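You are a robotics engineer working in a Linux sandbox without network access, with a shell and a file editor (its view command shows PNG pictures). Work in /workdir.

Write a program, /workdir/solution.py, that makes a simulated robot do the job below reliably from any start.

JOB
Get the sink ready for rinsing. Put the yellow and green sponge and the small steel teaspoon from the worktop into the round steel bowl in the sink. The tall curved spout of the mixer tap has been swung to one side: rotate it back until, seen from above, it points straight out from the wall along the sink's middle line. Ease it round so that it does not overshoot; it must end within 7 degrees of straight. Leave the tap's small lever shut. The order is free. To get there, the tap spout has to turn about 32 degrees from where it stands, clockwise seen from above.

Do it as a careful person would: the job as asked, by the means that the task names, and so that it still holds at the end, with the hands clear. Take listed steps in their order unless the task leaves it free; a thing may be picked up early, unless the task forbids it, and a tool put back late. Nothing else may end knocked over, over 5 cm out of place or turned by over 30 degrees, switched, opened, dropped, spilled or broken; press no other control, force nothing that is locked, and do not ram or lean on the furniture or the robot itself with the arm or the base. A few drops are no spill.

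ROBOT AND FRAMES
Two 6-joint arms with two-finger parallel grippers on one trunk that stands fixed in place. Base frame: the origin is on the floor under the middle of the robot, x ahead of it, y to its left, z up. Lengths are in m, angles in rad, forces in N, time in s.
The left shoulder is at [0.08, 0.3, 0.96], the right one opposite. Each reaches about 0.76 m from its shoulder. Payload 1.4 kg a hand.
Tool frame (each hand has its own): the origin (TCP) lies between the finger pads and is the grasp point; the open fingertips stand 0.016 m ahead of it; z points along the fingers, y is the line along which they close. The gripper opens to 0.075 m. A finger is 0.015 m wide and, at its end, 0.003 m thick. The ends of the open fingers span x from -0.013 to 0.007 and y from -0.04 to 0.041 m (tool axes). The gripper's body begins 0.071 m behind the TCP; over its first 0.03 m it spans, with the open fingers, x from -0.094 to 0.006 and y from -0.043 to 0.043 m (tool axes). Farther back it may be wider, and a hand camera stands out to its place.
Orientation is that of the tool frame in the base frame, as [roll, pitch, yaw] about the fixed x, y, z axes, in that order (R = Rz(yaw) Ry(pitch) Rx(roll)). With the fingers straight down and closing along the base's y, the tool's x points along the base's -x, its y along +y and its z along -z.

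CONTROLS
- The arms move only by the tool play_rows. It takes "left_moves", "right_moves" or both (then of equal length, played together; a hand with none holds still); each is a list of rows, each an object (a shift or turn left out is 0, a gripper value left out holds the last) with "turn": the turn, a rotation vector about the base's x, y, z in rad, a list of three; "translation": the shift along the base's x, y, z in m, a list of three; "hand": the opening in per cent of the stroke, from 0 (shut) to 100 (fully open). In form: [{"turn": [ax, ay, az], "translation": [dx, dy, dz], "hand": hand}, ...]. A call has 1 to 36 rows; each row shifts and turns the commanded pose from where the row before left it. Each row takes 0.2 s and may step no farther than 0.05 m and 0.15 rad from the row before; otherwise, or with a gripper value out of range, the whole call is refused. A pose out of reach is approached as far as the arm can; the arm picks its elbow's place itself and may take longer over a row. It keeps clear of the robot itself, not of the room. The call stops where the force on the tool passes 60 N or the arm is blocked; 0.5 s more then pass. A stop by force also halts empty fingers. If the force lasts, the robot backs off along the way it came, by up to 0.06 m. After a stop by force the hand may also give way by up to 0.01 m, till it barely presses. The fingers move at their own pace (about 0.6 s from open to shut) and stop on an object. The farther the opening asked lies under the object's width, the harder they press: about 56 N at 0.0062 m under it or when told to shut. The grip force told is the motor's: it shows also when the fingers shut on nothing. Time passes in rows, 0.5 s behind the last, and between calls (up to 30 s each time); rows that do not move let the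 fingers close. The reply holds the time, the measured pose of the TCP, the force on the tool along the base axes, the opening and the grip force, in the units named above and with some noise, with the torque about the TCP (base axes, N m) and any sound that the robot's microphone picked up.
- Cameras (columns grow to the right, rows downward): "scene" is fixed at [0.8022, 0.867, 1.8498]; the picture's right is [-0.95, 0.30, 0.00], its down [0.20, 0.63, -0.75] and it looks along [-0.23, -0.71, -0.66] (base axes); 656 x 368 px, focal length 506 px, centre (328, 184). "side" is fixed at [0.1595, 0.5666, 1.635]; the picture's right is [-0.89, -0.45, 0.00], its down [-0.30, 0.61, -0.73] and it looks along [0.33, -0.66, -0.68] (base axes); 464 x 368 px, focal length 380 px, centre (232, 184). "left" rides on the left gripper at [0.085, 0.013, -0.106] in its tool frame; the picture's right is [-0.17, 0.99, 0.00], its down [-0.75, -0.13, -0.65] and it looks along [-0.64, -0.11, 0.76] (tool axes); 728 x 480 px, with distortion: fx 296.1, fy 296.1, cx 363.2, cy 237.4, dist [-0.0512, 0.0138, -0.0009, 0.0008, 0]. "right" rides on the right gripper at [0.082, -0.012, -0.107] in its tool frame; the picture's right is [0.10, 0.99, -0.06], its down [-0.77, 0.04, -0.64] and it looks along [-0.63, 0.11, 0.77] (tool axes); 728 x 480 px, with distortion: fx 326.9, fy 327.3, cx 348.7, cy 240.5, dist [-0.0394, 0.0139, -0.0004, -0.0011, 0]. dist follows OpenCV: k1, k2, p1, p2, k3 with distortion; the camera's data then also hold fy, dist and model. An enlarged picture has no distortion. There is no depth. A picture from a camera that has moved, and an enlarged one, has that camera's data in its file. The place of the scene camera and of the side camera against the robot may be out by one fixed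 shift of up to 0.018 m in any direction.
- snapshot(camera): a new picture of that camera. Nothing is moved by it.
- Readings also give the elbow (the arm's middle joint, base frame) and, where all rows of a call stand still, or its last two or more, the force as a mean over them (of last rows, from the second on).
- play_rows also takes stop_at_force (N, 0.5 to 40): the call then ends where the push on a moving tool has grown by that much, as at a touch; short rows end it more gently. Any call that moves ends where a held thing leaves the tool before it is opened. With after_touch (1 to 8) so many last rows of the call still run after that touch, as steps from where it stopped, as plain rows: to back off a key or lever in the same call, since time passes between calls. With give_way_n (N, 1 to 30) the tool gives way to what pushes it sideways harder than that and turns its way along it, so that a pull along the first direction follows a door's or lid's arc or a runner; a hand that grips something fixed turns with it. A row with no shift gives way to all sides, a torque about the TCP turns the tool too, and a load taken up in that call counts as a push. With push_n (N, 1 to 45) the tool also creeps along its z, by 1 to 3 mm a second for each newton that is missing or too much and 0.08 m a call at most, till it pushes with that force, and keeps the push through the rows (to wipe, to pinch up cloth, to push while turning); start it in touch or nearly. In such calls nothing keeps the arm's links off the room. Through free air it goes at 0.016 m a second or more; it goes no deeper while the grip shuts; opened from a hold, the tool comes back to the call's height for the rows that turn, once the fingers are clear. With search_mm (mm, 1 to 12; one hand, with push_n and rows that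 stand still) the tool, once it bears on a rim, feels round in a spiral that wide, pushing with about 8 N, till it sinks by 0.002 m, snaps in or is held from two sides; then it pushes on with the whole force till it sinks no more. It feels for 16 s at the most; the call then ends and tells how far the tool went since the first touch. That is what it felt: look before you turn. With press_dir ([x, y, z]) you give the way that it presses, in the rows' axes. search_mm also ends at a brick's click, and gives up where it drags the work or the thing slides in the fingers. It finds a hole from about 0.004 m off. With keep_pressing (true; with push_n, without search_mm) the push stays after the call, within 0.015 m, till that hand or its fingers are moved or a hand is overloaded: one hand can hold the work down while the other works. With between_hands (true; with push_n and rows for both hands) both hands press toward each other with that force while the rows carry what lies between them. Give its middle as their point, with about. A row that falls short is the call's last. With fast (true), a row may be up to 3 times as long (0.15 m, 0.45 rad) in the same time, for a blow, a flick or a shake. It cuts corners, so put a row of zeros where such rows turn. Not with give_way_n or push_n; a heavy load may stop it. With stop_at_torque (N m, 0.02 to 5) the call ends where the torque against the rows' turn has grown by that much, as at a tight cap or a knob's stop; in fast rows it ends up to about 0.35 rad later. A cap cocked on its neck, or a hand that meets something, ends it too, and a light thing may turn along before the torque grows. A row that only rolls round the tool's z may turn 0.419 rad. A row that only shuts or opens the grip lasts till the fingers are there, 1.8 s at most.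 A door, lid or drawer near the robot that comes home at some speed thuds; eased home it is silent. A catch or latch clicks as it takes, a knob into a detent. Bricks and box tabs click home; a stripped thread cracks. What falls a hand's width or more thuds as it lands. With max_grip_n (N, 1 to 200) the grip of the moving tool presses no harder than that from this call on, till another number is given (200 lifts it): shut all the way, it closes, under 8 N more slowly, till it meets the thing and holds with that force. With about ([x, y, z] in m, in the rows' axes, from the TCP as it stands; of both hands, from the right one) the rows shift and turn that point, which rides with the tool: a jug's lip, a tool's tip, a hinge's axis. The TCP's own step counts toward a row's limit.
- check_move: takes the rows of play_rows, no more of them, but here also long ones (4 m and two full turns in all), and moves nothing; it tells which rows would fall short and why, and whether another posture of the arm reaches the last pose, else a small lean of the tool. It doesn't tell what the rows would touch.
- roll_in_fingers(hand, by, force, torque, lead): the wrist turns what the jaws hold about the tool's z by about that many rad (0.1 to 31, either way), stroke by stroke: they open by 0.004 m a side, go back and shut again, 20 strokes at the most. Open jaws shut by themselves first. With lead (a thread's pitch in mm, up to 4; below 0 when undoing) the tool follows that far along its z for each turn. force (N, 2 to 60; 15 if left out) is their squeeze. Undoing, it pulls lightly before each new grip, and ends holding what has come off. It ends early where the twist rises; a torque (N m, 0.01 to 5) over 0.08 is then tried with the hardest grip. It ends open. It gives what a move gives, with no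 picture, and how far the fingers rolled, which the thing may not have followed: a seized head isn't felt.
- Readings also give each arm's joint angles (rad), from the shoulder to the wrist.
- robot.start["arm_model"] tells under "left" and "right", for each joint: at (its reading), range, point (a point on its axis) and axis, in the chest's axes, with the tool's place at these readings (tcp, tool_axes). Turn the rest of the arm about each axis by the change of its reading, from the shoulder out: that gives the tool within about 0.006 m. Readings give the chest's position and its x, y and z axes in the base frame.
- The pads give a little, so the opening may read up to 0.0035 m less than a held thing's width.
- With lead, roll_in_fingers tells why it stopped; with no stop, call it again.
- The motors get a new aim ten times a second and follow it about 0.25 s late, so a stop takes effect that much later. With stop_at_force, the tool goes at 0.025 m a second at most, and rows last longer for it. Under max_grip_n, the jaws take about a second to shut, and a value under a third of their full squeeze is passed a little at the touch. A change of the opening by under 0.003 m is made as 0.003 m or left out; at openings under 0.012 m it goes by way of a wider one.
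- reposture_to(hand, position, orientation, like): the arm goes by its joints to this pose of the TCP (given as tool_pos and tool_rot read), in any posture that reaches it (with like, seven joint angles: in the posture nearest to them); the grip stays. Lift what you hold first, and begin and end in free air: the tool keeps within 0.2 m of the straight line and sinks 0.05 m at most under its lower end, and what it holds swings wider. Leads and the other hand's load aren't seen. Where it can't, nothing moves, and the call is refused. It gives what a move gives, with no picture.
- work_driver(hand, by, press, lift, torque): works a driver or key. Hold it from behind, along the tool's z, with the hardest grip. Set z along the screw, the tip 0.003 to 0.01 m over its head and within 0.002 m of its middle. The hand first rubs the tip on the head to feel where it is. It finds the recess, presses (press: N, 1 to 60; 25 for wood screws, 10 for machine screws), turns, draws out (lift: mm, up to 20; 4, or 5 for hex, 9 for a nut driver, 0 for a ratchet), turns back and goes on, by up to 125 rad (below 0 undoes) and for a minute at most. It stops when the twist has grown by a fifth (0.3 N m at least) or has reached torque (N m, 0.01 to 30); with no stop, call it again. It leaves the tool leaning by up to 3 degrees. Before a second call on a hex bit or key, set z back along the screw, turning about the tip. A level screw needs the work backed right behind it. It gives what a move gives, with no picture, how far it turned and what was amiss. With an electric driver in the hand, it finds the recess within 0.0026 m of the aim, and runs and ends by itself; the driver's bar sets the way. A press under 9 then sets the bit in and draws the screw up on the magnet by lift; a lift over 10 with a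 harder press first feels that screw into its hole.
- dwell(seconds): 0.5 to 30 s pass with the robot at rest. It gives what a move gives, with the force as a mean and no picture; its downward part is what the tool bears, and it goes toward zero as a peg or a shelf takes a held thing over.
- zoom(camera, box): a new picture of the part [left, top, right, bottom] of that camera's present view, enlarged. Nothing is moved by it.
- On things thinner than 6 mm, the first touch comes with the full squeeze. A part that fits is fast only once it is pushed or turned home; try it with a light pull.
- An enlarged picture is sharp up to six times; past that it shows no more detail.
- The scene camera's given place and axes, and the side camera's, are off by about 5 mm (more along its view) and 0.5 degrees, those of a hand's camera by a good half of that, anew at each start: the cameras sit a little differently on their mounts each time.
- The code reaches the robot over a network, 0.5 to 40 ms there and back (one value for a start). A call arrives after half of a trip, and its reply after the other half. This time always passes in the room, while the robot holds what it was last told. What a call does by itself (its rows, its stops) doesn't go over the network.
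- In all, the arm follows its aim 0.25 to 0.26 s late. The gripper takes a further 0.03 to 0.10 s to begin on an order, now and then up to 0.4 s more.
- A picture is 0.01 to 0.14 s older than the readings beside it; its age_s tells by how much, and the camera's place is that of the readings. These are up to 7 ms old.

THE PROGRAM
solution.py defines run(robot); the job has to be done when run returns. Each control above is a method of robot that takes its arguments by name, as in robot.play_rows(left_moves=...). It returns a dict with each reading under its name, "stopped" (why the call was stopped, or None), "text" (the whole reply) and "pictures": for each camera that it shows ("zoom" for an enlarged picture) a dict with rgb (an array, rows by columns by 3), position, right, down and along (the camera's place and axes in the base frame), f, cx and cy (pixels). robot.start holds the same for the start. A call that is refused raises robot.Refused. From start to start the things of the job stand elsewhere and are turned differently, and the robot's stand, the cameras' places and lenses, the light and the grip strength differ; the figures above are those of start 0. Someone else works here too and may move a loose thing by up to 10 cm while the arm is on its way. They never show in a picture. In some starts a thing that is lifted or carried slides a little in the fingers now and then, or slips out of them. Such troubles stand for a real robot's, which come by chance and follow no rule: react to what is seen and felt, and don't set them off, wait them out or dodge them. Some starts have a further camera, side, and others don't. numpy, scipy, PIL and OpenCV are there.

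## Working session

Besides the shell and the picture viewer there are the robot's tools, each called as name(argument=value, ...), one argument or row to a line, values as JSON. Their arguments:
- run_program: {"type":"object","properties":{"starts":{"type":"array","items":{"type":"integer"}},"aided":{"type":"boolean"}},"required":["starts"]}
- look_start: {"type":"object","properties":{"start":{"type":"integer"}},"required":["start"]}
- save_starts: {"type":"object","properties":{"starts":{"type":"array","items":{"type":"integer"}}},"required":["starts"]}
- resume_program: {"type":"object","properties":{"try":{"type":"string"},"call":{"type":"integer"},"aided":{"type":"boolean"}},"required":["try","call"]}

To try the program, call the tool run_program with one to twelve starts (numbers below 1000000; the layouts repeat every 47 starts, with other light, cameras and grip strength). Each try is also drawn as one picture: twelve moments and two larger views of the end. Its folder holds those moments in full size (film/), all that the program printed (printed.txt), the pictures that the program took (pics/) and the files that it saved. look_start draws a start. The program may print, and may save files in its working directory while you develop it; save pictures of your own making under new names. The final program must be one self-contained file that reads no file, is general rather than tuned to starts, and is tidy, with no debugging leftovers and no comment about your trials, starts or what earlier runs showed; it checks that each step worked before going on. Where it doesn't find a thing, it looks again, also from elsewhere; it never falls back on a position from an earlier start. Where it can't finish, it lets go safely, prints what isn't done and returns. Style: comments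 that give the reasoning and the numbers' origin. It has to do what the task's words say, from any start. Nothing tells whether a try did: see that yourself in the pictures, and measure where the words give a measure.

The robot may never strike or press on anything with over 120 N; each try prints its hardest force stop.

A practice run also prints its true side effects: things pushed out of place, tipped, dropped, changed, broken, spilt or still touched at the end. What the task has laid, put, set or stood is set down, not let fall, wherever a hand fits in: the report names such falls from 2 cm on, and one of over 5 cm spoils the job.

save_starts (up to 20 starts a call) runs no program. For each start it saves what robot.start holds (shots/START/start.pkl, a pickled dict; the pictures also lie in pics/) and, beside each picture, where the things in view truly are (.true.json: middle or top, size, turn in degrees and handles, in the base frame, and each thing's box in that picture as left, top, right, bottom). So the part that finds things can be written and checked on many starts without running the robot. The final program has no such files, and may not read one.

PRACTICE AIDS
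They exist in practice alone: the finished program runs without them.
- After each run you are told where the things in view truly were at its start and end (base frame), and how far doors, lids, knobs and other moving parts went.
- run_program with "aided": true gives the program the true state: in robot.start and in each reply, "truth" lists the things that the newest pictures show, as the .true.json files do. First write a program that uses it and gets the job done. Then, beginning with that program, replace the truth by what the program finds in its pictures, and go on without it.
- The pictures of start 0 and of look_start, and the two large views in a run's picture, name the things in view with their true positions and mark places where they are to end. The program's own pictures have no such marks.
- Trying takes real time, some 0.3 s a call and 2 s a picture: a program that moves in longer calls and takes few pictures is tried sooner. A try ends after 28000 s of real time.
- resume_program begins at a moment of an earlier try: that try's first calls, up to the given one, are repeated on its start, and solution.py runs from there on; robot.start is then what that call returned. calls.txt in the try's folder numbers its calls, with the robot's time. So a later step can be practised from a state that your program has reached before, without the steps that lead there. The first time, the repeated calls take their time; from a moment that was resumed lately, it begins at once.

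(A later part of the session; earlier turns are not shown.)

```bash
cd /workdir && cat src/e_room.py src/f_planner.py
```

```text
# ----------------------------------------------------- the robot and the room as solids

# Balls (x, y, z, radius) in the tool frame, from the gripper's stated sizes and its
# pictures. A finger is a wedge that widens toward -x; its y counts from its pad.
FINGER_BALLS = np.array([
    [-0.002, 0.001, 0.0135, 0.0025], [0.004, 0.001, 0.0135, 0.0025],
    [0.002, 0.004, 0.0, 0.004], [-0.014, 0.004, 0.0, 0.004],
    [-0.001, 0.007, -0.02, 0.007], [-0.03, 0.007, -0.02, 0.007],
    [-0.004, 0.01, -0.04, 0.01], [-0.046, 0.01, -0.04, 0.01],
    [-0.006, 0.012, -0.059, 0.012], [-0.043, 0.012, -0.059, 0.012], [-0.08, 0.012, -0.064, 0.012]])
BODY_BALLS = np.vstack([
    combinations([-0.083, -0.056, -0.03, -0.003], [-0.034, 0.034], [-0.075], [0.013]),  # plate
    combinations([-0.083, -0.003], [-0.011, 0.011], [-0.075], [0.013]),
    [[-0.082, 0, -0.095, 0.017]],
    combinations([-0.044], [0], [-0.1, -0.125, -0.15, -0.175], [0.031]),                # motor
    combinations([0.0, 0.02, 0.04, 0.06], [0], [-0.12], [0.012]),                       # stalk
    [[0.09, 0, -0.119, 0.026]]])                                                        # camera
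# The first balls of an arm are those of its pads, the last those of its upper arm.
PADS, UPPER_BALLS = 8, 8
# The arms stand on a beam, given as its front, half width and top in the base frame.
BEAM = (0.115, 0.4, 0.895)


def arm_balls(posture, opening):
    """Centres in the base frame and radii of the balls that stand for an arm."""
    finger = FINGER_BALLS + [0, opening / 2, 0, 0]
    gripper = np.vstack([np.stack([finger, finger * [1, -1, 1, 1]], 1).reshape(-1, 4), BODY_BALLS])
    links = [(posture.swing - back * posture.swing_axis, 0.037) for back in (0.03, 0.06)]
    links += [(posture.wrist - back * posture.forearm, 0.04) for back in (0, 0.05, 0.1, 0.15)]
    links += [(posture.wrist - back * posture.forearm, 0.045) for back in (0.2, 0.245)]
    links += [(posture.elbow + share * (posture.shoulder - posture.elbow), 0.048)
              for share in (0, 0.25, 0.5, 0.75, 1)] + [(posture.shoulder - 0.04 * UP, 0.048)]
    centres = np.concatenate([placed(posture.tcp, posture.axes, gripper[:, :3]),
                              np.stack([centre for centre, _ in links], -2)], -2)
    return centres, np.r_[gripper[:, 3], [radius for _, radius in links]]


def thing_balls(thing):
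    """Balls (x, y, z, radius) that stand for a thing, in its own frame."""
    if thing.name == "teaspoon":
        # Its bowl may roll to any side in the grip.
        return np.array([[-0.065, 0, 0.003, 0.003], [-0.03, 0, 0.006, 0.004],
                         [0.005, 0, 0.012, 0.003], [0.046, 0, 0.01, 0.01], [0.064, 0, 0.011, 0.005]])
    x, y, z = thing.size / 2 - 0.005
    return combinations([-x, 0, x], [-y, y], [0.005, 0.005 + 2 * z], [0.005])


def segment_distance(points, start, end):
    offsets, span = points - start, np.subtract(end, start)
    share = np.clip(dot(offsets, span) / dot(span, span), 0, 1)
    return length(offsets - share[..., None] * span)


class Room:
    """What the arms have to keep off, in the sink's frame."""
    STEP = 0.008
    # Whatever is over 9 cm high counts as high as the spray bottle, the highest thing there.
    LOW, TALL = 0.09, 0.28

    def __init__(self):
        self.cells = xyz(np.arange(FRONT_EDGE - 0.1, WALL, self.STEP)[:, None],
                         np.arange(SIDE_WALL, -0.15, self.STEP)[None], 0)
        on_worktop = ((self.cells[..., 0] > FRONT_EDGE + 0.012)
                      & (self.cells[..., 1] < -SINK_RIM[2] - 0.008))
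        self.heights = self.TALL * on_worktop
        self.field = self.bowl = self.spout = None
        self.lying = {}

    def carve(self, top, sponge=None):
        """Nothing stands where a sight line runs to bare worktop, or to the sponge."""
        for z in np.arange(0, self.LOW, self.STEP):
            points = self.cells + z * UP
            free = top.shows_bare(points)
            if sponge:
                for level in np.linspace(0, sponge.size[2], 4):
                    spots = (top.view.cast(points, level) - sponge.position) @ sponge.axes
                    free |= (np.abs(spots[..., :2]) < sponge.size[:2] / 2 + 0.012).all(-1)
            self.heights[free] = np.minimum(self.heights[free], z)
        # Slivers under 2 cm wide or high are glare, cord or spoon, and in nobody's way.
        heights = ndimage.grey_opening(self.heights, 3)
        levels = np.arange(0, self.TALL + 0.1, self.STEP)
        solid = (levels < heights[..., None]) & (heights[..., None] > 0.02)
        solid[-1, 0] = True
        # Triggers and nozzles overhang a bottle's foot by up to 3 cm.
        overhang = np.interp(levels, [0.11, 0.15], [0, 0.03])
        self.field = (ndimage.distance_transform_edt(~solid, self.STEP) - self.STEP / 2 - overhang
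                      - ndimage.distance_transform_edt(solid, self.STEP))

    def from_worktop(self, points):
        x, z = points[..., 0], points[..., 2]
        beside = np.maximum(-outside_of(BASIN, points), FRONT_EDGE - x)
        return np.minimum(corner_distance(beside, z - RIM_HEIGHT), z - BASIN_FLOOR)

    def from_bowl(self, points):
        section = xyz(length((points - self.bowl)[..., :2]), points[..., 2] - BASIN_FLOOR)
        return np.min([segment_distance(section, *piece)
                       for piece in zip(BOWL_WALL[:-1], BOWL_WALL[1:])], 0)

    def from_spout(self, points, angle):
        """The spout alone; angle may be an array that matches the points."""
        x, y, z = np.moveaxis(points, -1, 0)
        out, side = -x * np.cos(angle) - y * np.sin(angle), y * np.cos(angle) - x * np.sin(angle)
        bow = np.hypot(out - SPOUT_REACH / 2, np.maximum(z - SPOUT_BEND, 0)) - SPOUT_REACH / 2
        under = np.maximum(SPOUT_MOUTH - z, 0) * (out > SPOUT_REACH / 2)
        return np.sqrt(bow ** 2 + side ** 2 + under ** 2) - SPOUT_RADIUS

    def from_others(self, points):
        """Walls, the tap's body and lever, and all that stands on the worktop."""
        x, y, z = np.moveaxis(points, -1, 0)
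        cells = np.moveaxis((points - self.cells[0, 0]) / self.STEP, -1, 0)
        # Nothing is needed left of the sink, so all of it counts as high as the dish rack.
        rack = corner_distance(np.maximum(0.3 - y, FRONT_EDGE + 0.06 - x), z - 0.13)
        return np.min([WALL - x, y - SIDE_WALL, rack,
                       segment_distance(points, (0, -0.03, 0), (0, -0.04, 0.12)) - 0.055,
                       ndimage.map_coordinates(self.field, cells, order=1, mode="nearest")], 0)

    def from_lying(self, points, wanted):
        """The sponge and the spoon on the worktop, but for the wanted one."""
        gaps = np.ones(points.shape[:-1])
        for thing in self.lying.values():
            if thing.name != wanted:
                outside = np.abs((points - thing.position) @ thing.axes) - thing.size * [0.5, 0.5, 1]
                gaps = np.minimum(gaps, corner_distance(
                    corner_distance(outside[..., 0], outside[..., 1]), outside[..., 2]))
        return gaps
# --------------------------------------------------------------------- planning

PARKED = np.array([0, -0.8, 2.2, 1.1, 0, 0])
OTHER = {"left": "right", "right": "left"}
# Each wish below costs 1 when it is only just tolerable, and much more beyond that.
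WORKABLE = 12.0


def wish(value, good, tolerable):
    shortfall = np.maximum((good - value) / (good - tolerable), 0)
    return np.minimum(shortfall, 1) ** 2 + 30 * np.maximum(shortfall - 1, 0)


class Plan(dict):
    """Arrays that describe many candidate plans, or the values of the chosen one."""
    __getattr__ = dict.__getitem__


class Planner:
    """Searches postures. Joint angles here are the true ones, not those that are read."""

    def __init__(self, room, calibration):
        self.room, self.calibration = room, calibration
        self.random = np.random.default_rng(0)

    @property
    def sink(self):
        return self.calibration.sink

    def search(self, candidates, ranges, rounds=14):
        """The cheapest plan: scatter over the ranges, then ever closer round the best."""
        low, high = np.array(ranges, float).T
        tried = self.random.uniform(low, high, (1500, len(low)))
        for spread in np.geomspace(0.2, 0.008, rounds):
            best = tried[np.argsort(candidates(*tried.T).cost)[:25]]
            steps = self.random.normal(0, spread, (400, len(low))) * (high - low)
            steps *= self.random.random(steps.shape) < 0.5
            tried = np.vstack([best, np.clip(np.repeat(best, 16, 0) + steps, low, high)])
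        plans = Plan(candidates(*tried.T), numbers=tried)
        return Plan({key: values[plans.cost.argmin()] for key, values in plans.items()})

    def strain(self, hand, joints):
        """The cost of coming near the joints' ends. A nearly straight elbow is hard to steer."""
        read = joints - self.calibration.errors[hand][:6]
        return (wish(np.minimum(read - LOWEST, HIGHEST - read), 0.12, 0.04)[..., [0, 1, 3, 4, 5]].sum(-1)
                + wish(np.minimum(read, joints)[..., 2] - CRANK, 0.55, 0.2) + wish(read[..., 2], 2.8, 3))

    def from_robot(self, hand, centres):
        """How near balls come to the beam and to the other arm, which is parked."""
        beam = corner_distance(np.maximum(centres[..., 0] - BEAM[0], np.abs(centres[..., 1]) - BEAM[1]),
                               centres[..., 2] - BEAM[2])
        parked = corner_distance(centres[..., 0] - 0.27,
                                 np.abs(centres[..., 1] - ROOT[OTHER[hand]][1]) - 0.07)
        return np.minimum(beam, parked)

    def gaps(self, hand, joints, opening, wanted=None, spout=None):
        """For each ball of the arm, its gap to what it may work close to, and to all else."""
        posture = Posture(hand, joints)
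        centres, radii = arm_balls(posture, opening)
        points = self.sink.from_base(centres)
        near = np.min([self.room.from_worktop(points), self.room.from_bowl(points),
                       self.room.from_spout(points, self.room.spout if spout is None else spout)], 0)
        far = np.minimum(self.room.from_others(points), self.room.from_lying(points, wanted))
        upper_arm = segment_distance(centres, ROOT[hand] - 0.04 * UP, posture.elbow[..., None, :])
        own = np.minimum(self.from_robot(hand, centres), upper_arm - 0.05) - radii
        own[..., -UPPER_BALLS - 1:] = 1
        return near * self.sink.scale - radii, np.minimum(far * self.sink.scale - radii, own)

    def clearance(self, hand, joints, opening, load=None):
        """The least gap of the arm and of its load (balls in the tool frame) to anything."""
        least = np.minimum(*self.gaps(hand, joints, opening)).min(-1)
        if load is not None:
            least = np.minimum(least, self.load_gap(hand, joints, load))
        return least

    def load_gap(self, hand, joints, load):
        posture = Posture(hand, joints)
        points = self.sink.from_base(placed(posture.tcp, posture.axes, load[..., :3]))
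        room = self.room
        return (np.min([room.from_worktop(points), room.from_bowl(points), room.from_others(points),
                        room.from_spout(points, room.spout), room.from_lying(points, None)], 0)
                - load[..., 3]).min(-1)

    def path(self, hand, start, goal, opening, load, margin):
        """Joint waypoints that keep the margin, or near the ends what those leave of it."""
        ends = np.array([start, goal])
        end_gaps, end_tcps = self.clearance(hand, ends, opening, load), Posture(hand, ends).tcp
        shares = np.linspace(0, 1, 10)[1:, None]

        def candidates(*detour):
            corners = np.linspace(start, goal, 4) + np.pad(xyz(*detour).reshape(-1, 2, 6),
                                                           ((0, 0), (1, 1), (0, 0)))
            legs = np.diff(corners, axis=1)
            joints = (corners[:, :-1, None] + shares * legs[:, :, None]).reshape(len(legs), -1, 6)
            tcps = Posture(hand, joints).tcp
            needed = np.minimum(margin, (end_gaps - 0.003 + 0.2 * length(tcps[..., None, :] - end_tcps)).min(-1))
            lack = np.maximum(needed - self.clearance(hand, joints, opening, load), 0)
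            # A load stays low, so that it would not fall far.
            height = 0 if load is None else 6 * tcps[..., 2].mean(-1)
            return Plan(corners=corners, lack=lack.max(-1), cost=(
                length(legs).sum(-1) + 100 * lack.max(-1) + 300 * lack.mean(-1) + height
                + 50 * np.maximum(0.12 - slack(corners[:, 1:3]), 0).sum(-1)))

        if candidates(*np.zeros((12, 1))).lack[0] == 0:
            return ends
        for width in (0.5, 1.2):
            plan = self.search(candidates, [(-width, width)] * 12, rounds=5)
            if plan.lack < margin / 2:
                return plan.corners
        raise Trouble(f"there is no free way for the {hand} arm")

    def way_in(self, hand, tcp, axes, back, opening, wanted, pad_gap):
        """Joints along a straight way in to a pose, and what it costs to go there."""
        shares = np.array([1, 0.6, 0.3, 0])[:, None]
        joints = joints_for(hand, tcp[:, None] + shares * back[:, None], axes[:, None])
        near, far = self.gaps(hand, joints, opening, wanted)
        pads = near[..., :PADS].min(-1)
        # The calibration is good to about 3 mm at the fingers and 5 mm farther up the arm.
        cost = (self.strain(hand, joints).max(-1) + wish(far.min((1, 2)), 0.03, 0.006)
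                + wish(near[..., PADS:].min((1, 2)), 0.014, 0.005)
                + wish(pads[:, 0], 0.03, 0.015) + wish(pads.min(-1), pad_gap + 0.004, pad_gap))
        return joints, cost

    def grips(self, hand, thing, along, pitch, lean, side, steep):
        """Grips across a thing: pitched about the closing line, leant about the thing's length."""
        facing = self.sink.axes @ thing.axes @ about("z", np.pi * (side > 0))
        axes = facing @ pointing(0.0, pitch, lean)
        if thing.name == "sponge":
            opening, floor = STROKE, 0.004
            height = np.full_like(along, thing.size[2] - 0.014)
            cost = wish(np.abs(lean), 0.03, 0.22) + wish(np.abs(along), 0.004, 0.03)
        else:
            # The soft arm may press its fingertips 3 mm into the worktop: so they are
            # sure to be under the handle, which is only 2 mm thick.
            opening, floor = 0.026, -0.003
            height = np.zeros_like(along)
            cost = wish(np.abs(lean), 0.05, 0.5) + wish(np.abs(along + 0.004), 0.006, 0.045)
        tcp = self.sink.to_base(thing.position + along[:, None] * thing.axes[..., 0] + xyz(0, 0, height))
        tips = FINGER_BALLS[:PADS // 2]
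        down = (-axes[:, 2, ::2] @ tips[:, :3:2].T + tips[:, 3]
                + np.abs(axes[:, 2, 1:2]) * (tips[:, 1] + opening / 2)).max(-1)
        lacking = np.maximum(self.sink.to_base(thing.position)[..., 2] + floor + down - tcp[:, 2], 0)
        tcp = tcp + axes[..., 2] * (lacking / axes[:, 2, 2])[:, None]
        # The way in lies between the fingers, from along them to as steep as can be.
        back = -0.075 * (facing @ pointing(0.0, pitch * (1 - steep), lean))[..., 2]
        joints, way = self.way_in(hand, tcp, axes, back, opening, thing.name, -0.012)
        balls = thing_balls(thing)
        centres = self.sink.to_base(placed(thing.position, thing.axes, balls[:, :3]))
        load = np.concatenate([(centres - tcp[:, None]) @ axes,
                               np.broadcast_to(balls[:, 3:], (len(tcp), len(balls), 1))], -1)
        return Plan(cost=cost + way, way=way, joints=joints, load=load, opening=np.full(len(tcp), opening))

    @staticmethod
    def grip_ranges(thing):
        along = (-0.03, 0.03) if thing.name == "sponge" else (-0.048, 0.012)
        return [along, (-1.0, 1.0), (-0.55, 0.55), (-1, 1), (0, 1)]

    RELEASE_RANGES = [(-0.05, 0.05), (-0.05, 0.05), (-0.3, 1.0), (-0.9, 0.9), (-2.05, 2.05), (0, 1)]

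    def releases(self, hand, load, opening, filled, x, y, tilt, lean, roll, steep):
        """Poses in which the load just rests in the bowl, which is filled to some height."""
        toward = self.sink.to_base(self.room.bowl) - ROOT[hand]
        axes = pointing(np.arctan2(toward[1], toward[0]), tilt, lean) @ about("z", roll)
        offsets, radii = load[..., :3] @ flipped(axes), load[..., 3]
        middle = offsets.mean(-2)
        offsets = (offsets - middle[:, None]) @ self.sink.axes / self.sink.scale
        out = length((offsets + xyz(x, y, 0)[:, None])[..., :2]) + 0.4 * radii
        ground = np.maximum(np.interp(out, *BOWL_WALL.T), filled)
        height = (ground + radii - offsets[..., 2]).max(-1)
        tcp = self.sink.to_base(self.room.bowl + xyz(x, y, height)) - middle
        back = 0.13 * unit(steep[:, None] * UP - (1 - steep[:, None]) * axes[..., 2])
        joints, cost = self.way_in(hand, tcp, axes, back, opening, None, 0.0)
        # Let go, its middle settles to about 1.6 cm over the ground. Under 2 cm is set down.
        settling = height - filled - 0.016
        cost += (2 * (np.maximum(settling, 0) / 0.018) ** 2
                 + wish(self.load_gap(hand, joints[:, :2], load[..., None, :, :]).min(-1), 0.015, 0.004))
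        return Plan(cost=cost, joints=joints, settling=settling)

    def release(self, hand, load, opening, filled):
        return self.search(lambda *numbers: self.releases(hand, load, opening, filled, *numbers),
                           self.RELEASE_RANGES)

    def grip_for_bowl(self, hand, thing, filled):
        """The best grip with which this hand can also lay the thing into the bowl."""
        def candidates(*numbers):
            grips = self.grips(hand, thing, *numbers[:5])
            releases = self.releases(hand, grips.load, grips.opening[0], filled, *numbers[5:])
            return Plan(grips, cost=grips.cost + releases.cost, dbg=xyz(grips.cost, releases.cost, releases.settling, *numbers))

        return self.search(candidates, self.grip_ranges(thing) + self.RELEASE_RANGES, rounds=24)

    def grip_for_relay(self, hand, thing, next_hand):
        """The best way to lay the thing where and as the next hand can take it well."""
        def candidates(*numbers):
            x, y, turn = numbers[10:]
            laid = thing.moved(xyz(x, y, 0), about("z", turn) @ thing.axes)
            grips = self.grips(hand, thing, *numbers[:5])
            downs = self.grips(hand, laid, *numbers[:5])
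            spots = placed(laid.position, laid.axes, thing_balls(thing)[:, :3])
            room = np.min([spots[..., 0] - FRONT_EDGE, outside_of(SINK_RIM, spots),
                           self.room.from_others(spots), self.room.from_lying(spots, thing.name)], 0)
            cost = (grips.cost + downs.way + self.grips(next_hand, laid, *numbers[5:10]).cost
                    + wish(room.min(-1), 0.03, 0.012) + length(laid.position - thing.position))
            return Plan(grips, cost=cost, down=downs.joints, dbg=xyz(grips.cost, cost-grips.cost, 0, *numbers))

        spot = [(FRONT_EDGE, -0.25), (-0.6, -SINK_RIM[2]), (-2.0, 2.0)]
        return self.search(candidates, 2 * self.grip_ranges(thing) + spot, rounds=24)

    def sweep(self, hand, start, end):
        """A way to hold the spout just above its mouth and lead it from one angle to another."""
        shares = np.linspace(0, 1, 6)
        angles = start + shares * (end - start)

        def candidates(first, last, tilt, height, depth):
            askew = first[:, None] + shares * (last - first)[:, None]
            axes = self.sink.axes @ pointing(angles + askew, tilt[:, None])
            tube = xyz(-SPOUT_REACH * np.cos(angles), -SPOUT_REACH * np.sin(angles), height[:, None])
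            tcp = self.sink.to_base(tube) + depth[:, None, None] * axes[..., 2]
            # The hand comes and goes along its fingers.
            order = [0, *range(len(shares)), -1]
            back = 0.06 * np.r_[1, 0 * shares, 1][:, None] * axes[:, order, :, 2]
            joints = joints_for(hand, tcp[:, order] - back, axes[:, order])
            near, far = self.gaps(hand, joints, 0.055, spout=angles[order, None])
            cost = (self.strain(hand, joints).max(-1) + wish(far.min((1, 2)), 0.04, 0.012)
                    + wish(near.min((1, 2)), 0.012, 0.004) + wish(np.abs(askew).max(-1), 0.2, 1.1)
                    + wish(np.abs(tilt - np.pi / 2), 0.15, 0.8) + wish(depth, 0.004, -0.012))
            return Plan(cost=cost, joints=joints)

        return self.search(candidates, [(-1.2, 1.2), (-1.2, 1.2), (0.9, 2.2),
                                        (SPOUT_MOUTH + 0.022, SPOUT_BEND - 0.012), (-0.01, 0.005)])

    def viewpoint(self, hand, mount, spots, worth, margin, earlier=()):
        """A posture from which the hand camera sees the spots best, unlike the earlier ones.

        worth rates the sight of a spot by its distance and the sine of the angle of sight.
        """
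        def candidates(*angles):
            joints = xyz(*angles)
            posture = Posture(hand, joints)
            rays = self.sink.to_base(spots) - placed(posture.tcp, posture.axes, mount[0][None])
            in_tool = rays @ posture.axes
            right, down, along = np.moveaxis(in_tool @ mount[1], -1, 0)
            past_fingers = in_tool @ unit(np.cross([0, 1, 0], 1.5 * FINGERTIP * UP - mount[0])) > 0
            seen = past_fingers & (np.abs(right) < 0.95 * along) & (np.abs(down) < 0.65 * along)
            cost = (self.strain(hand, joints) + 0.1 * length(joints - PARKED)
                    + wish(self.clearance(hand, joints, STROKE), margin + 0.02, margin)
                    - 6 * np.minimum((seen * worth(length(rays), -unit(rays)[..., 2])).sum(-1), 1))
            for before in earlier:
                cost += 3 * np.exp(-length((joints - before) * [2, 1, 1, 1, 1, 0.7]))
            return Plan(cost=cost, joints=joints)

        plan = self.search(candidates, [(-1.2, 1.2), (-0.8, 1), (0.9, 2.5), (0, 1.45), (-0.7, 0.7),
                                        (-1.4, 1.4)])
        if plan.cost > 6:
            raise Trouble(f"the {hand} hand has no free place to look from")
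        return plan.joints
```

```bash
cd /workdir && cat src/g_arms.py src/h_job.py
```

```text
# ---------------------------------------------------------------- moving an arm

ROW_TIME, MOST_ROWS = 0.2, 36


class Arm:
    """Turns joint paths into rows. All here is as the robot reads it, without the offsets."""

    def __init__(self, robot, hand):
        self.robot, self.hand, self.reply = robot, hand, robot.start
        self.opening = self.width
        self.take_bearings()
        tcp, axes = self.pose
        camera = View(robot.start["pictures"][hand])
        self.mount = (camera.position - tcp) @ axes, axes.T @ camera.axes

    @property
    def pose(self):
        return (np.array(self.reply[self.hand + "_tool_pos"], float),
                Rotation.from_euler("xyz", self.reply[self.hand + "_tool_rot"]).as_matrix())

    @property
    def width(self):
        return self.reply[self.hand + "_width"]

    def take_bearings(self):
        # aim is what the rows add up to: the pose of the joints in course, shifted by trim.
        self.aim, self.trim = self.pose, np.zeros(6)
        self.course = joints_for(self.hand, *self.aim)

    def send(self, rows, **options):
        try:
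            self.reply = self.robot.play_rows(**{self.hand + "_moves": rows}, **options)
        except self.robot.Refused as refusal:
            raise Trouble(f"a move of the {self.hand} arm was refused: {refusal}") from refusal

    def play(self, tcps, axes):
        """Go through the poses, a row each. Two rows at the end let the arm come to rest."""
        poses = list(zip(tcps, axes))
        poses += poses[-1:] * 2
        while poses:
            batch = poses[:MOST_ROWS]
            self.send([{"translation": (tcp - before[0]).tolist(),
                        "turn": turn_of(frame @ before[1].T).tolist()}
                       for before, (tcp, frame) in zip([self.aim] + batch, batch)])
            self.aim, done = batch[-1], len(batch)
            if self.reply["stopped"]:
                self.take_bearings()
                raise Trouble(f"the {self.hand} arm was stopped: {self.reply['stopped']}")
            if "out of reach" in self.reply["text"]:
                # A row that falls short ends the call: go on from the next one.
                self.aim = self.pose
                done = np.argmin([length(tcp - self.aim[0]) for tcp, _ in batch]) + 1
            poses = poses[done:]

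    def follow(self, waypoints, speed, keep_trim=False):
        """Move through joint waypoints, starting and ending gently."""
        joints = chain([self.course, *waypoints], 0.004)
        # A radian of any joint takes as long as 0.3 m of the tool's way.
        steps = np.maximum(length(np.diff(Posture(self.hand, joints).tcp, axis=0)),
                           0.3 * length(np.diff(joints, axis=0)))
        clock = np.r_[0, np.cumsum(steps)] / speed
        pace = np.convolve(np.ones(int(clock[-1] / ROW_TIME) + 1), np.ones(3))
        shares = np.cumsum(pace) / pace.sum()
        posture = Posture(self.hand, xyz(*(np.interp(shares * clock[-1], clock, angles)
                                           for angles in joints.T)))
        trims = self.trim * (1 - shares[:, None] * (not keep_trim))
        self.play(posture.tcp + trims[:, :3], turned(trims[:, 3:]) @ posture.axes)
        self.course, self.trim = joints[-1], trims[-1]

    def settle(self):
        """The soft joints stop some millimetres off: aim beyond until the reading is right."""
        goal = Posture(self.hand, self.course)
        for _ in range(3):
            tcp, axes = self.pose
            miss = np.r_[goal.tcp - tcp, turn_of(goal.axes @ axes.T)]
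            if length(miss[:3]) < 0.0012 and length(miss[3:]) < 0.02:
                break
            most = np.repeat([0.012, 0.05], 3)
            self.trim = np.clip(self.trim + miss, -most, most)
            self.play([goal.tcp + self.trim[:3]], [turned(self.trim[3:]) @ goal.axes])

    def set_fingers(self, opening, force=200):
        self.send([{"hand": float(np.clip(100 * opening / STROKE, 0, 100))}, {}, {}, {}],
                  max_grip_n=force)
        self.opening = max(opening, self.width)

    def rise(self):
        """Straight up to 1.02 m, over any worktop, before anything is known of the room."""
        tcp, axes = self.aim
        if tcp[2] < 1.0:
            # Far out, the arm reaches that height only with the fingers tilted outward.
            shares = np.linspace(0, 1, 12)[1:]
            self.play(tcp + shares[:, None] * (1.02 - tcp[2]) * UP,
                      about("y", -shares * (0.5 if tcp[0] > 0.35 else 0.1)) @ axes)
            self.course = joints_for(self.hand, *self.aim)
# ---------------------------------------------------------------------- the job

# Speeds of the tool in m/s: empty, with a load, and near things.
FREE, LADEN, GENTLE = 0.16, 0.1, 0.04
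WORKTOP_SPOTS = combinations(np.arange(FRONT_EDGE, WALL, 0.02), np.arange(-0.8, 0.4, 0.02), [0])
RIGHT_OF_SINK = WORKTOP_SPOTS[(WORKTOP_SPOTS[:, 1] < -0.24) & (WORKTOP_SPOTS[:, 0] < -0.06)]
TAP_SPOTS = combinations(np.arange(-0.22, 0.04, 0.02), np.arange(-0.18, 0.08, 0.02),
                         np.arange(0.08, 0.39, 0.02))


class Job:
    def __init__(self, robot):
        self.robot = robot
        self.arms = {hand: Arm(robot, hand) for hand in ROOT}
        self.loads = dict.fromkeys(ROOT)
        self.room = Room()
        self.reference = self.calibration = self.planner = None
        self.filled = BOWL_WALL[0, 1]

    # ---- moving

    def follow(self, hand, waypoints, speed, keep_trim=False):
        self.arms[hand].follow(waypoints - self.calibration.errors[hand][:6], speed, keep_trim)

    def travel(self, hand, goal):
        arm, load = self.arms[hand], self.loads[hand]
        start = arm.course + self.calibration.errors[hand][:6]
        if length(goal - start) > 0.002:
            # Until it has been measured, a hand may be 3.5 cm from where it is read.
            margin = 0.025 if self.calibration.knows(hand) else 0.05
            corners = self.planner.path(hand, start, goal, arm.opening, load, margin)
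            self.follow(hand, corners[1:], FREE if load is None else LADEN)

    def park(self, hand):
        self.travel(hand, PARKED + self.calibration.errors[hand][:6])

    def reach(self, hand, goal):
        self.park(OTHER[hand])
        self.travel(hand, goal)

    # ---- looking

    def snapshot(self, camera):
        return View(self.robot.snapshot(camera=camera)["pictures"][camera])

    def enlarged(self, camera, whole, spots, detail):
        """The part of a view that shows the spots, with about detail pixels a metre."""
        spots = spots[whole.shows(spots)]
        if len(spots) == 0:
            return whole
        frame = np.array(whole.rgb.shape[1::-1])
        size = np.rint(frame / np.clip(detail / np.median(whole.pixels_per_metre(spots)), 1.5, 6))
        pixels = whole.pixels(spots)
        step = 0.9 * size
        counts = np.ptp(pixels, axis=0) // step + 1
        first = (pixels.min(0) + pixels.max(0) - counts * step) / 2
        tiles = []
        for index in np.unique((pixels - first) // step, axis=0):
            corner = np.clip(first + (index + 0.5) * step - size / 2, 0, frame - size).astype(int)
            box = [int(edge) for edge in (*corner, *corner + size)]
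            tile = View(self.robot.zoom(camera=camera, box=box)["pictures"]["zoom"])
            tiles.append(tile.posed(whole.position, whole.axes))
        return stitched(whole, tiles)

    def scene_view(self, spots, detail):
        fitted = self.reference.view
        return self.enlarged("scene", self.snapshot("scene").posed(fitted.position, fitted.axes),
                             spots, detail)

    def camera_pose(self, hand):
        arm, calibration = self.arms[hand], self.calibration
        return calibration.camera(calibration.sink, calibration.errors[hand], hand,
                                  joints_for(hand, *arm.pose), arm.mount)

    def hand_view(self, hand):
        """A picture of the hand camera. Where it shows the speckle, it is posed by that and
        improves the calibration."""
        arm = self.arms[hand]
        view = self.snapshot(hand).posed(*self.camera_pose(hand))
        measured = pose_on_speckle(self.reference, view,
                                   0.02 if self.calibration.knows(hand) > 1 else 0.055)
        if measured is None:
            return view
        self.calibration.add(hand, joints_for(hand, *arm.pose), arm.mount, *measured)
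        return measured[0]

    def overview(self, hand, earlier=()):
        """The worktop right of the sink as this hand sees it from well above."""
        spots = RIGHT_OF_SINK[::5]
        self.reach(hand, self.planner.viewpoint(
            hand, self.arms[hand].mount, spots,
            lambda _, steepness: np.minimum(steepness / 0.6, 1) / len(spots), 0.035, earlier))
        return Top(self.enlarged(hand, self.hand_view(hand), RIGHT_OF_SINK, 1900))

    # ---- getting ready

    def survey(self):
        """Take both arms out of the picture, and find the sink and what stands around it."""
        for arm in self.arms.values():
            arm.rise()
            arm.follow([PARKED], FREE)
        for _ in range(3):
            given = self.snapshot("scene")
            view, agreement = fit_camera(self.enlarged("scene", search_sink(given),
                                                       np.vstack([WORKTOP_SPOTS, TAP_SPOTS]), 2400))
            if agreement > 0.5:
                break
        else:
            raise Trouble("the sink was not found")
        self.reference = Top(view)
        self.calibration = Calibration(given, view)
        self.planner = Planner(self.room, self.calibration)
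        self.note_things(self.reference)
        self.room.carve(self.reference, self.room.lying.get("sponge"))
        self.room.bowl, self.room.spout = find_bowl(view), find_spout([(view, 0.0015)])

    def note_things(self, top):
        for name, finder in FINDERS.items():
            thing = finder(top)
            if thing:
                self.room.lying[name] = thing

    def calibrate(self, hand):
        """Look closely at bare worktop from four postures that differ as much as may be."""
        bare = WORKTOP_SPOTS[self.reference.shows_bare(WORKTOP_SPOTS[None])[0]][::3]
        earlier = []
        while self.calibration.knows(hand) < 4 and len(earlier) < 8:
            # Full marks for 25 spots (3 dm²) seen as well as from 0.3 m straight above.
            earlier.append(self.planner.viewpoint(
                hand, self.arms[hand].mount, bare,
                lambda distance, steepness: np.clip(0.3 * steepness / distance, 0, 1) ** 2 / 25,
                0.03 if self.calibration.knows(hand) else 0.055, earlier))
            self.reach(hand, earlier[-1])
            self.hand_view(hand)
        if not self.calibration.knows(hand):
            raise Trouble(f"the {hand} hand's camera could not be matched to the worktop")

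    # ---- sponge and teaspoon

    def find(self, name):
        """Where a thing lies on the worktop, by the scene camera or else by either hand's."""
        for hand in ROOT:
            self.park(hand)
        self.room.lying.pop(name, None)
        for look in (lambda: Top(self.scene_view(RIGHT_OF_SINK, 2400)),
                     lambda: self.overview("right"), lambda: self.overview("left")):
            thing = FINDERS[name](look())
            if thing:
                self.room.lying[name] = thing
                return thing
        raise Trouble(f"the {name} was not found on the worktop")

    def choose(self, thing, may_relay):
        """The hand and the plan that get the thing into the bowl, or a step nearer to it."""
        planner = self.planner
        options = [(plan.cost, hand, plan) for hand in ROOT
                   for plan in [planner.grip_for_bowl(hand, thing, self.filled)]]
        # Laying it down and taking it anew is worth as much as four just tolerable things.
        if min(option[0] for option in options) > 4 and may_relay:
            nearest = min(ROOT, key=lambda hand: length(planner.sink.to_base(self.room.bowl) - ROOT[hand]))
            options += [(plan.cost + 4, hand, plan) for hand in ROOT
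                        for plan in [planner.grip_for_relay(hand, thing, nearest)]]
        cost, hand, plan = min(options, key=lambda option: option[0])
        if cost > WORKABLE:
            raise Trouble(f"no hand can get a safe grip on the {thing.name}")
        return hand, plan

    def hover(self, thing, may_relay):
        """Bring a hand over the thing, until its camera sees it where the plan has it."""
        for _ in range(4):
            hand, plan = self.choose(thing, may_relay)
            # The camera has to look between the fingers.
            self.arms[hand].set_fingers(max(plan.opening, 0.05))
            self.reach(hand, plan.joints[0])
            around = thing.position + combinations(*[np.linspace(-0.1, 0.1, 11)] * 2, [0])
            view = self.enlarged(hand, self.hand_view(hand), around, 2000)
            seen = FINDERS[thing.name](Top(view))
            if (seen and length(seen.position - thing.position) < 0.012
                    and abs(seen.axes[:, 0] @ thing.axes[:, 1]) < 0.12):
                if thing.name == "sponge" and seen.axes[:, 0] @ thing.axes[:, 0] < 0:
                    seen.axes = seen.axes @ about("z", np.pi)
                if seen.axes[:, 0] @ thing.axes[:, 0] > 0:
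                    # Its place counts from the camera, so what the calibration misses cancels.
                    position, axes = self.camera_pose(hand)
                    seen.position = position + axes @ view.axes.T @ (seen.position - view.position)
                    grips = self.planner.grips(hand, seen, *plan.numbers[:5, None])
                    return hand, Plan(plan, joints=grips.joints[0])
            thing = self.room.lying[thing.name] = seen or self.find(thing.name)
        raise Trouble(f"the {thing.name} does not stay where it was seen")

    def take(self, hand, name, plan):
        arm = self.arms[hand]
        arm.set_fingers(plan.opening)
        # The last check of the aim is made just clear of the thing.
        self.follow(hand, plan.joints[:2 if name == "sponge" else 3], GENTLE)
        arm.settle()
        self.follow(hand, plan.joints[2:], GENTLE, keep_trim=True)
        arm.set_fingers(0, GRIP_FORCE[name])
        self.room.lying.pop(name, None)
        self.loads[hand] = plan.load
        self.follow(hand, plan.joints[::-1], GENTLE)
        self.check_grip(hand, name)

    def check_grip(self, hand, name):
        if self.arms[hand].width < LEAST_WIDTH[name]:
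            raise Trouble(f"the {name} is not in the {hand} hand")

    def lay(self, hand, name, joints, opening):
        """Carry the load along a way in, open the fingers where it rests, and back out."""
        arm = self.arms[hand]
        self.travel(hand, joints[0])
        self.check_grip(hand, name)
        self.follow(hand, joints[1:3], LADEN)
        arm.settle()
        self.follow(hand, joints[3:], GENTLE, keep_trim=True)
        self.check_grip(hand, name)
        arm.set_fingers(opening)
        self.loads[hand] = None
        self.follow(hand, joints[::-1], LADEN)

    def put_in_bowl(self, name):
        relays = 0
        for _ in range(3):
            thing = self.room.lying.get(name) or self.find(name)
            hand, plan = self.hover(thing, relays < 2)
            if "down" not in plan:
                release = self.planner.release(hand, plan.load, plan.opening, self.filled)
            self.take(hand, name, plan)
            if "down" in plan:
                self.lay(hand, name, plan.down, plan.opening)
                relays += 1
                continue
            self.lay(hand, name, release.joints, plan.opening)
            self.look_into_bowl(hand)
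            self.filled += thing.size[2]
            return

    def look_into_bowl(self, hand):
        spots = self.room.bowl + np.vstack([0.05 * ring(8), 0.085 * ring(8) + 0.035 * UP])
        self.reach(hand, self.planner.viewpoint(hand, self.arms[hand].mount, spots,
                                                lambda _, steepness: steepness ** 2 / len(spots), 0.025))
        view = self.enlarged(hand, self.hand_view(hand), spots, 1500)
        return view

    # ---- the tap

    def measure_spout(self):
        views = []
        for hand in ROOT:
            self.park(hand)
        for hand in ROOT:
            whole = self.snapshot(hand).posed(*self.camera_pose(hand))
            views.append((self.enlarged(hand, whole, TAP_SPOTS, 1000), 0.012))
        angle = find_spout(views + [(self.scene_view(TAP_SPOTS, 1200), 0.0015)])
        if angle is None:
            raise Trouble("the spout was not found")
        self.room.spout = angle
        return angle

    def straighten_spout(self):
        for _ in range(5):
            angle = self.measure_spout()
            if abs(angle) < np.radians(2.6):
                return
            plans = {hand: self.planner.sweep(hand, angle, 0.0) for hand in ROOT}
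            hand = min(plans, key=lambda hand: plans[hand].cost)
            arm, joints = self.arms[hand], plans[hand].joints
            if plans[hand].cost > WORKABLE:
                raise Trouble("no hand reaches the spout")
            arm.set_fingers(0.055)
            self.reach(hand, joints[0])
            self.follow(hand, joints[1:2], GENTLE)
            arm.settle()
            arm.set_fingers(0, GRIP_FORCE["spout"])
            self.check_grip(hand, "spout")
            self.follow(hand, joints[2:-1], 0.02, keep_trim=True)
            self.room.spout = 0.0
            arm.set_fingers(0.055)
            self.follow(hand, joints[-1:], GENTLE)


GRIP_FORCE = {"sponge": 8, "teaspoon": 30, "spout": 8}
LEAST_WIDTH = {"sponge": 0.008, "teaspoon": 0.0008, "spout": 0.012}


def run(robot):
    job = Job(robot)
    job.survey()
    job.calibrate("right")
    job.room.carve(job.overview("right"), job.room.lying.get("sponge"))
    job.calibrate("left")
    job.put_in_bowl("sponge")
    job.put_in_bowl("teaspoon")
    job.straighten_spout()
```

```bash
cd /workdir && cat dev/hooks.py dev/mk.sh dev/build.py dev/data.py dev/lg.py dev/o9.py; cat dev/common.py
```

```text
# ======================= DEV HOOKS (not part of the final program) =======================
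import pickle as _pk, time as _tm, traceback as _tb, functools as _ft
np.set_printoptions(precision=1, suppress=True, linewidth=200)
_S = dict(job=None, truth={}, views=[], clock=0, t0=_tm.time())
def _p(*a): print('%4.0f' % _S['clock'], *a, flush=True)
class _Rob:
    def __init__(s, r): s.r = r; s.start = r.start; s.Refused = r.Refused; s.note(r.start)
    def note(s, x):
        for t in x.get('truth') or []: _S['truth'][t['name']] = t
        _S['clock'] = x.get('clock', _S['clock']); return x
    def __getattr__(s, n): return lambda **k: s.note(getattr(s.r, n)(**k))
def _T():
    if 'T' not in _S:
        try:
            T = _S['truth']; sp = T['tap spout']; pv = np.array(sp['pivot']); v = np.array(sp['handles'][0]) - pv
            _S['T'] = Sink(pv[0], pv[1], T['teaspoon']['foot_top_z'][0], np.arctan2(-v[1], -v[0]) - np.radians(sp['now']), (sp['centre'][2] - T['steel mixing bowl']['foot_top_z'][0]) / 0.4357)
        except KeyError: return None
    return _S['T']
def _keep(tag, v):
    d = dict(v.__dict__); d['rgb'] = cv2.imencode('.jpg', v.rgb, [1, 97, cv2.IMWRITE_JPEG_SAMPLING_FACTOR, cv2.IMWRITE_JPEG_SAMPLING_FACTOR_444])[1]
    _S['views'].append((tag, _S['clock'], d, copy.deepcopy(_S['truth'])))
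def _wrap(owner, name, after):
    f = owner[name] if isinstance(owner, dict) else getattr(owner, name)
    def g(*a, **k):
        r = f(*a, **k)
        try: after(r, *a, **k)
        except Exception: _tb.print_exc()
        return r
    owner.__setitem__(name, g) if isinstance(owner, dict) else setattr(owner, name, g)
def _found(name):
    def after(r, top, *a, **k):
        t = _S['truth'].get(name); e = ''
        if r and t and _T(): e = 'err %s' % ((r.position - _T().from_base(np.array(t['centre'])))[:2] * 1e3)
        _p('find', name, r and (r.position[:2] * 1e3, round(float(np.degrees(turn_of(r.axes)[2])))), e, sorted(_S.pop('like', []))[::-1][:3])
    return after
for _n in list(FINDERS): _wrap(FINDERS, _n, _found(_n))
_wrap(globals(), 'best_on_grids', lambda r, f, *a: len(r[0]) == 3 and _S.setdefault('like', []).append(round(float(r[1]), 2)))
_wrap(globals(), 'fit_camera', lambda r, v: (_p('fit', '%.2f' % r[1]), _keep('ref', r[0])))
_wrap(globals(), 'find_bowl', lambda r, v: _p('bowl', r is not None and r[:2] * 1e3))
_wrap(globals(), 'spout_support', lambda r, v, a, d: _S.setdefault('sp', []).append('%.1f/%.2f' % (np.degrees(a[r.argmax()]), r.max())))
_wrap(globals(), 'find_spout', lambda r, v: _p('spout', r is not None and '%.1f' % np.degrees(r), *_S.pop('sp'), 'true', _S['truth'].get('tap spout', {}).get('now')))
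_wrap(globals(), 'pose_on_speckle', lambda r, ref, v, d: _p('speckle', 'FAIL' if r is None else '%s %s sd %.1f' % ((r[0].position - v.position) * 1e3, np.degrees(turn_of(r[0].axes @ v.axes.T)), np.sqrt(np.trace(r[1][:3, :3])) * 1e3)))
_wrap(Calibration, 'add', lambda r, c, h, *a: _p('  cal', h, c.knows(h), '%.1f' % length(c.last), (c.sink.numbers - _T().numbers) * 1e3 if _T() else '', np.degrees(c.errors[h][:6])))
_wrap(Job, 'enlarged', lambda r, j, cam, *a: j.reference and _keep(cam + '+', r))
_wrap(Job, 'hand_view', lambda r, j, h: _keep(h, r))
_wrap(Job, 'choose', lambda r, j, th, *a: _p('choose', th.name, r[0], 'relay' if 'down' in r[1] else 'direct', '%.1f' % r[1].cost, 'along %.0f pitch %.0f lean %.0f' % (r[1].numbers[0] * 1e3, *np.degrees(r[1].numbers[1:3]))))
_wrap(Planner, 'release', lambda r, *a: _p('release %.1f fall %.0f' % (r.cost, r.settling * 1e3), r.numbers[:2] * 1e3, np.degrees(r.numbers[2:5])))
_wrap(Planner, 'sweep', lambda r, p, h, *a: _p('sweep', h, '%.1f' % r.cost, np.degrees(r.numbers[:3]), r.numbers[3:] * 1e3))
_wrap(Planner, 'path', lambda r, p, h, *a: len(r) > 2 and _p('   detour', h, '%.1f vs %.1f' % (length(np.diff(r, axis=0)).sum(), length(r[-1] - r[0]))))
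def _st(a):
    return 'miss %s F %s w %.1f' % ((a.pose[0] - Posture(a.hand, a.course).tcp) * 1e3, np.array(a.reply[a.hand + '_force']), a.width * 1e3)
_wrap(Arm, 'follow', lambda r, a, w, sp, *k: sp < FREE and _p('   follow', a.hand, sp, _st(a)))
_wrap(Arm, 'settle', lambda r, a: _p('   settle', a.trim[:3] * 1e3, _st(a)))
def _fingers(r, a, o, f=200):
    _p('   fingers', a.hand, '%.0f' % (o * 1e3), f, _st(a), a.reply[a.hand + '_grasp_force'])
_wrap(Arm, 'set_fingers', _fingers)
def _snap(tag):
    def after(r, j, h, *a):
        _keep(tag, j.snapshot(h).posed(*j.camera_pose(h)))
    return after
if SNAPS: _wrap(Job, 'check_grip', _snap('grip'))
_wrap(Arm, 'send', lambda r, a, rows, **k: (a.reply['stopped'] or 'reach' in a.reply['text'] or 'sound' in a.reply['text'] or 'heard' in a.reply['text']) and _p('!!', [l for l in a.reply['text'].split('\n') if not l.startswith(('left_', 'right_', 'chest', 'clock'))]))
_wrap(Job, '__init__', lambda r, j, rob: _S.update(job=j))
Trouble.__init__ = lambda s, *a: (Exception.__init__(s, *a), _p('TROUBLE', *a))[0]
_run = run
def run(robot):
    try: _run(_Rob(robot))
    except Exception: print(_tb.format_exc()[-1500:])
    j = _S['job']
    _pk.dump(dict(views=_S['views'], T=_T() and _T().numbers, heights=j.room.heights, sightings=j.calibration and j.calibration.sightings, sink=j.calibration and j.calibration.sink.numbers, errors=j.calibration and j.calibration.errors, given=j.calibration and (j.calibration.given.position, j.calibration.given.axes)), open('log.pkl', 'wb'))
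    _p('real %.0fs' % (_tm.time() - _S['t0']))
cd /workdir/dev && python3 build.py && (cat sol.py; echo "SNAPS=${1:-0}"; cat hooks.py) > ../solution.py && python3 -c "import sys;sys.path.insert(0,'/workdir');import solution" && wc -l ../solution.py
import glob,sys
parts=[open(f).read().strip('\n') for f in sorted(glob.glob('/workdir/src/*.py'))]
open('/workdir/dev/sol.py','w').write('\n\n\n'.join(parts)+'\n')
import build,pickle,time,sys
from sol import *
import common as C
np.set_printoptions(precision=1,suppress=True,linewidth=200)
D=pickle.load(open('/workdir/dev/corr2.pkl','rb'))
def get(s):
    d,m,c,K=C.load(s,D);return d,View(m),View(c),Sink(*K[0],K[1],K[2])
def getlog(s): return pickle.load(open(D[s]['dir']+'/log.pkl','rb'))
def dots(im,uv,col=(255,0,0),r=1):
    for u in np.asarray(uv).reshape(-1,2): cv2.circle(im,(int(round(u[0])),int(round(u[1]))),r,col,-1)
def crop(im,uv,size,pad=30):
    uv=uv.reshape(-1,2);c=(uv.min(0)+uv.max(0))/2;w=np.ptp(uv,axis=0).max()+2*pad;k=size/w
    return C.bright(cv2.warpAffine(cv2.GaussianBlur(im,(0,0),max(.3,.4/k)),np.array([[k,0,size/2-k*c[0]],[0,k,size/2-k*c[1]]]),(size,size))),lambda u:(u-c)*k+size/2
def get(s):
    d=D[s];K=C.kframe(d['truth']);v=View.__new__(View);v.__dict__,k=pickle.load(open(f'/workdir/dev/mos{s}.pkl','rb'))
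    return d,v,Sink(*k),Sink(*K[0],K[1],K[2])
FIT=pickle.load(open('/workdir/dev/fitted.pkl','rb'))
def getk(s):
    d,v,k,T=get(s);return d,v.posed(*FIT[s]),T
def truthk(d,T):
    t=d['truth'];c=T.from_base(np.array(t['sponge']['corners']));e=[c[1]-c[0],c[2]-c[1]];e=max(e,key=lambda v:length(v[:2]))
    return dict(spoon=(T.from_base(np.array(t['teaspoon']['centre'])),np.radians(t['teaspoon']['yaw'])-T.numbers[3]),sponge=(T.from_base(np.array(t['sponge']['centre'])),np.arctan2(e[1],e[0])))
def half(v,k):
    w=copy.copy(v);w.rgb=cv2.resize(v.rgb,None,fx=k,fy=k,interpolation=cv2.INTER_AREA);w.focal=v.focal*k;w.centre=(v.centre+.5)*k-.5;return w
def mk(d):
    v=View.__new__(View);v.__dict__=dict(d);return v
from data import *
import glob
def loadlog(r):
    L=pickle.load(open(glob.glob(f'/workdir/runs/{r}')[0]+'/log.pkl','rb'));return L
def vw(e):
    v=mk(e[2]);v.rgb=cv2.imdecode(v.rgb,1);return v
def fitto(im,w,h,txt=''):
    k=min(w/im.shape[1],h/im.shape[0]);im=cv2.resize(im,None,fx=k,fy=k,interpolation=cv2.INTER_AREA);o=np.zeros((h,w,3),np.uint8);o[:im.shape[0],:im.shape[1]]=im[:h,:w];cv2.putText(o,txt,(3,14),0,.5,(255,255,0),1);return o
if __name__=='__main__':
    L=loadlog(sys.argv[1]);n=int(sys.argv[2]);sel=[int(x) for x in sys.argv[3:]] or range(len(L['views']));w=1900//n
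    C.grid([fitto(vw(L['views'][i]).rgb,w,w*2//3,'%d %s %.0f'%(i,*L['views'][i][:2])) for i in sel],n)
from lg import *
L=loadlog('008_start0');ims=[]
for i in (0,6,12,25,27):
    v=vw(L['views'][i]);top=Top(v);print(i,top.grain,top.cast,v.rgb.shape)
    im=C.bright(v.from_above(CORNER,TOP_SHAPE,CELL));im[top.bare]=im[top.bare]*[.7,.7,1]
    g,y=sponge_colours(top.tint);im[g]=im[g]*[.5,1,.5];im[y]=im[y]*[1,1,.3]
    ims.append(cv2.resize(im[:,100:1150],None,fx=.6,fy=.6,interpolation=cv2.INTER_AREA))
H=L['heights'];X=top_points(*np.mgrid[:1020,100:1150]);c=(X-Room().cells[0,0])/.008
h=H[np.clip(np.rint(c[...,0]).astype(int),0,H.shape[0]-1),np.rint(c[...,1]).astype(int)]
im=cv2.applyColorMap(np.clip(h*2000,0,255).astype(np.uint8),cv2.COLORMAP_JET)[...,::-1].copy();cv2.circle(im,tuple((top_cells(xyz(-.147,-.655,0))-[100,0]).astype(int).tolist()),146,(255,255,255),3)
ims.append(cv2.resize(im,None,fx=.6,fy=.6))
C.grid(ims,3)
from reg0 import *
def moved(p,t,r):
    R=camR(p)@RV(r).T;return dict(p,position=p['position']+t,right=R[0],down=R[1],along=R[2])
def onplane(p,uv,z):
    uv=np.asarray(uv,float)
    d=np.stack([(uv[...,0]+.5-p['cx'])/p['f'],(uv[...,1]+.5-p['cy'])/p['f'],1+0*uv[...,0]],-1)@camR(p)
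    return p['position']+d*((z-p['position'][2])/d[...,2:])
def kframe(T):
    sp=T['tap spout'];pv=np.array(sp['pivot']);hd=np.array(sp['handles'][0]);h=T['teaspoon']['foot_top_z'][0]
    v=hd-pv;yaw=np.arctan2(-v[1],-v[0])-np.radians(sp['now'])
    sc=(sp['centre'][2]-T['steel mixing bowl']['foot_top_z'][0])/0.4357
    return np.array([pv[0],pv[1],h]),yaw,sc
def k2w(K,X): return K[0]+K[2]*np.asarray(X)@RV([0,0,K[1]]).T
def w2k(K,X): return (np.asarray(X)-K[0])@RV([0,0,K[1]])/K[2]
def load(s,D=None):
    D=D or pickle.load(open('/workdir/dev/corr2.pkl','rb'));d=D[s]
    m=dict(d['scene'],rgb=cv2.imread(d['dir']+'/mosaic.png')[:,:,::-1].copy())
    return d,m,moved(m,d['x'][:3],d['x'][3:6]),kframe(d['truth'])
def bright(im): return np.clip(im*(125/np.median(im[im>0])),0,255).astype(np.uint8)
def grid(ims,n,out='/workdir/dev/t.png'):
    ims=list(ims)
    while len(ims)%n: ims.append(ims[0]*0)
    g=np.vstack([np.hstack(ims[i:i+n]) for i in range(0,len(ims),n)])
    cv2.imwrite(out,g[:,:,::-1] if g.ndim==3 else g)
```

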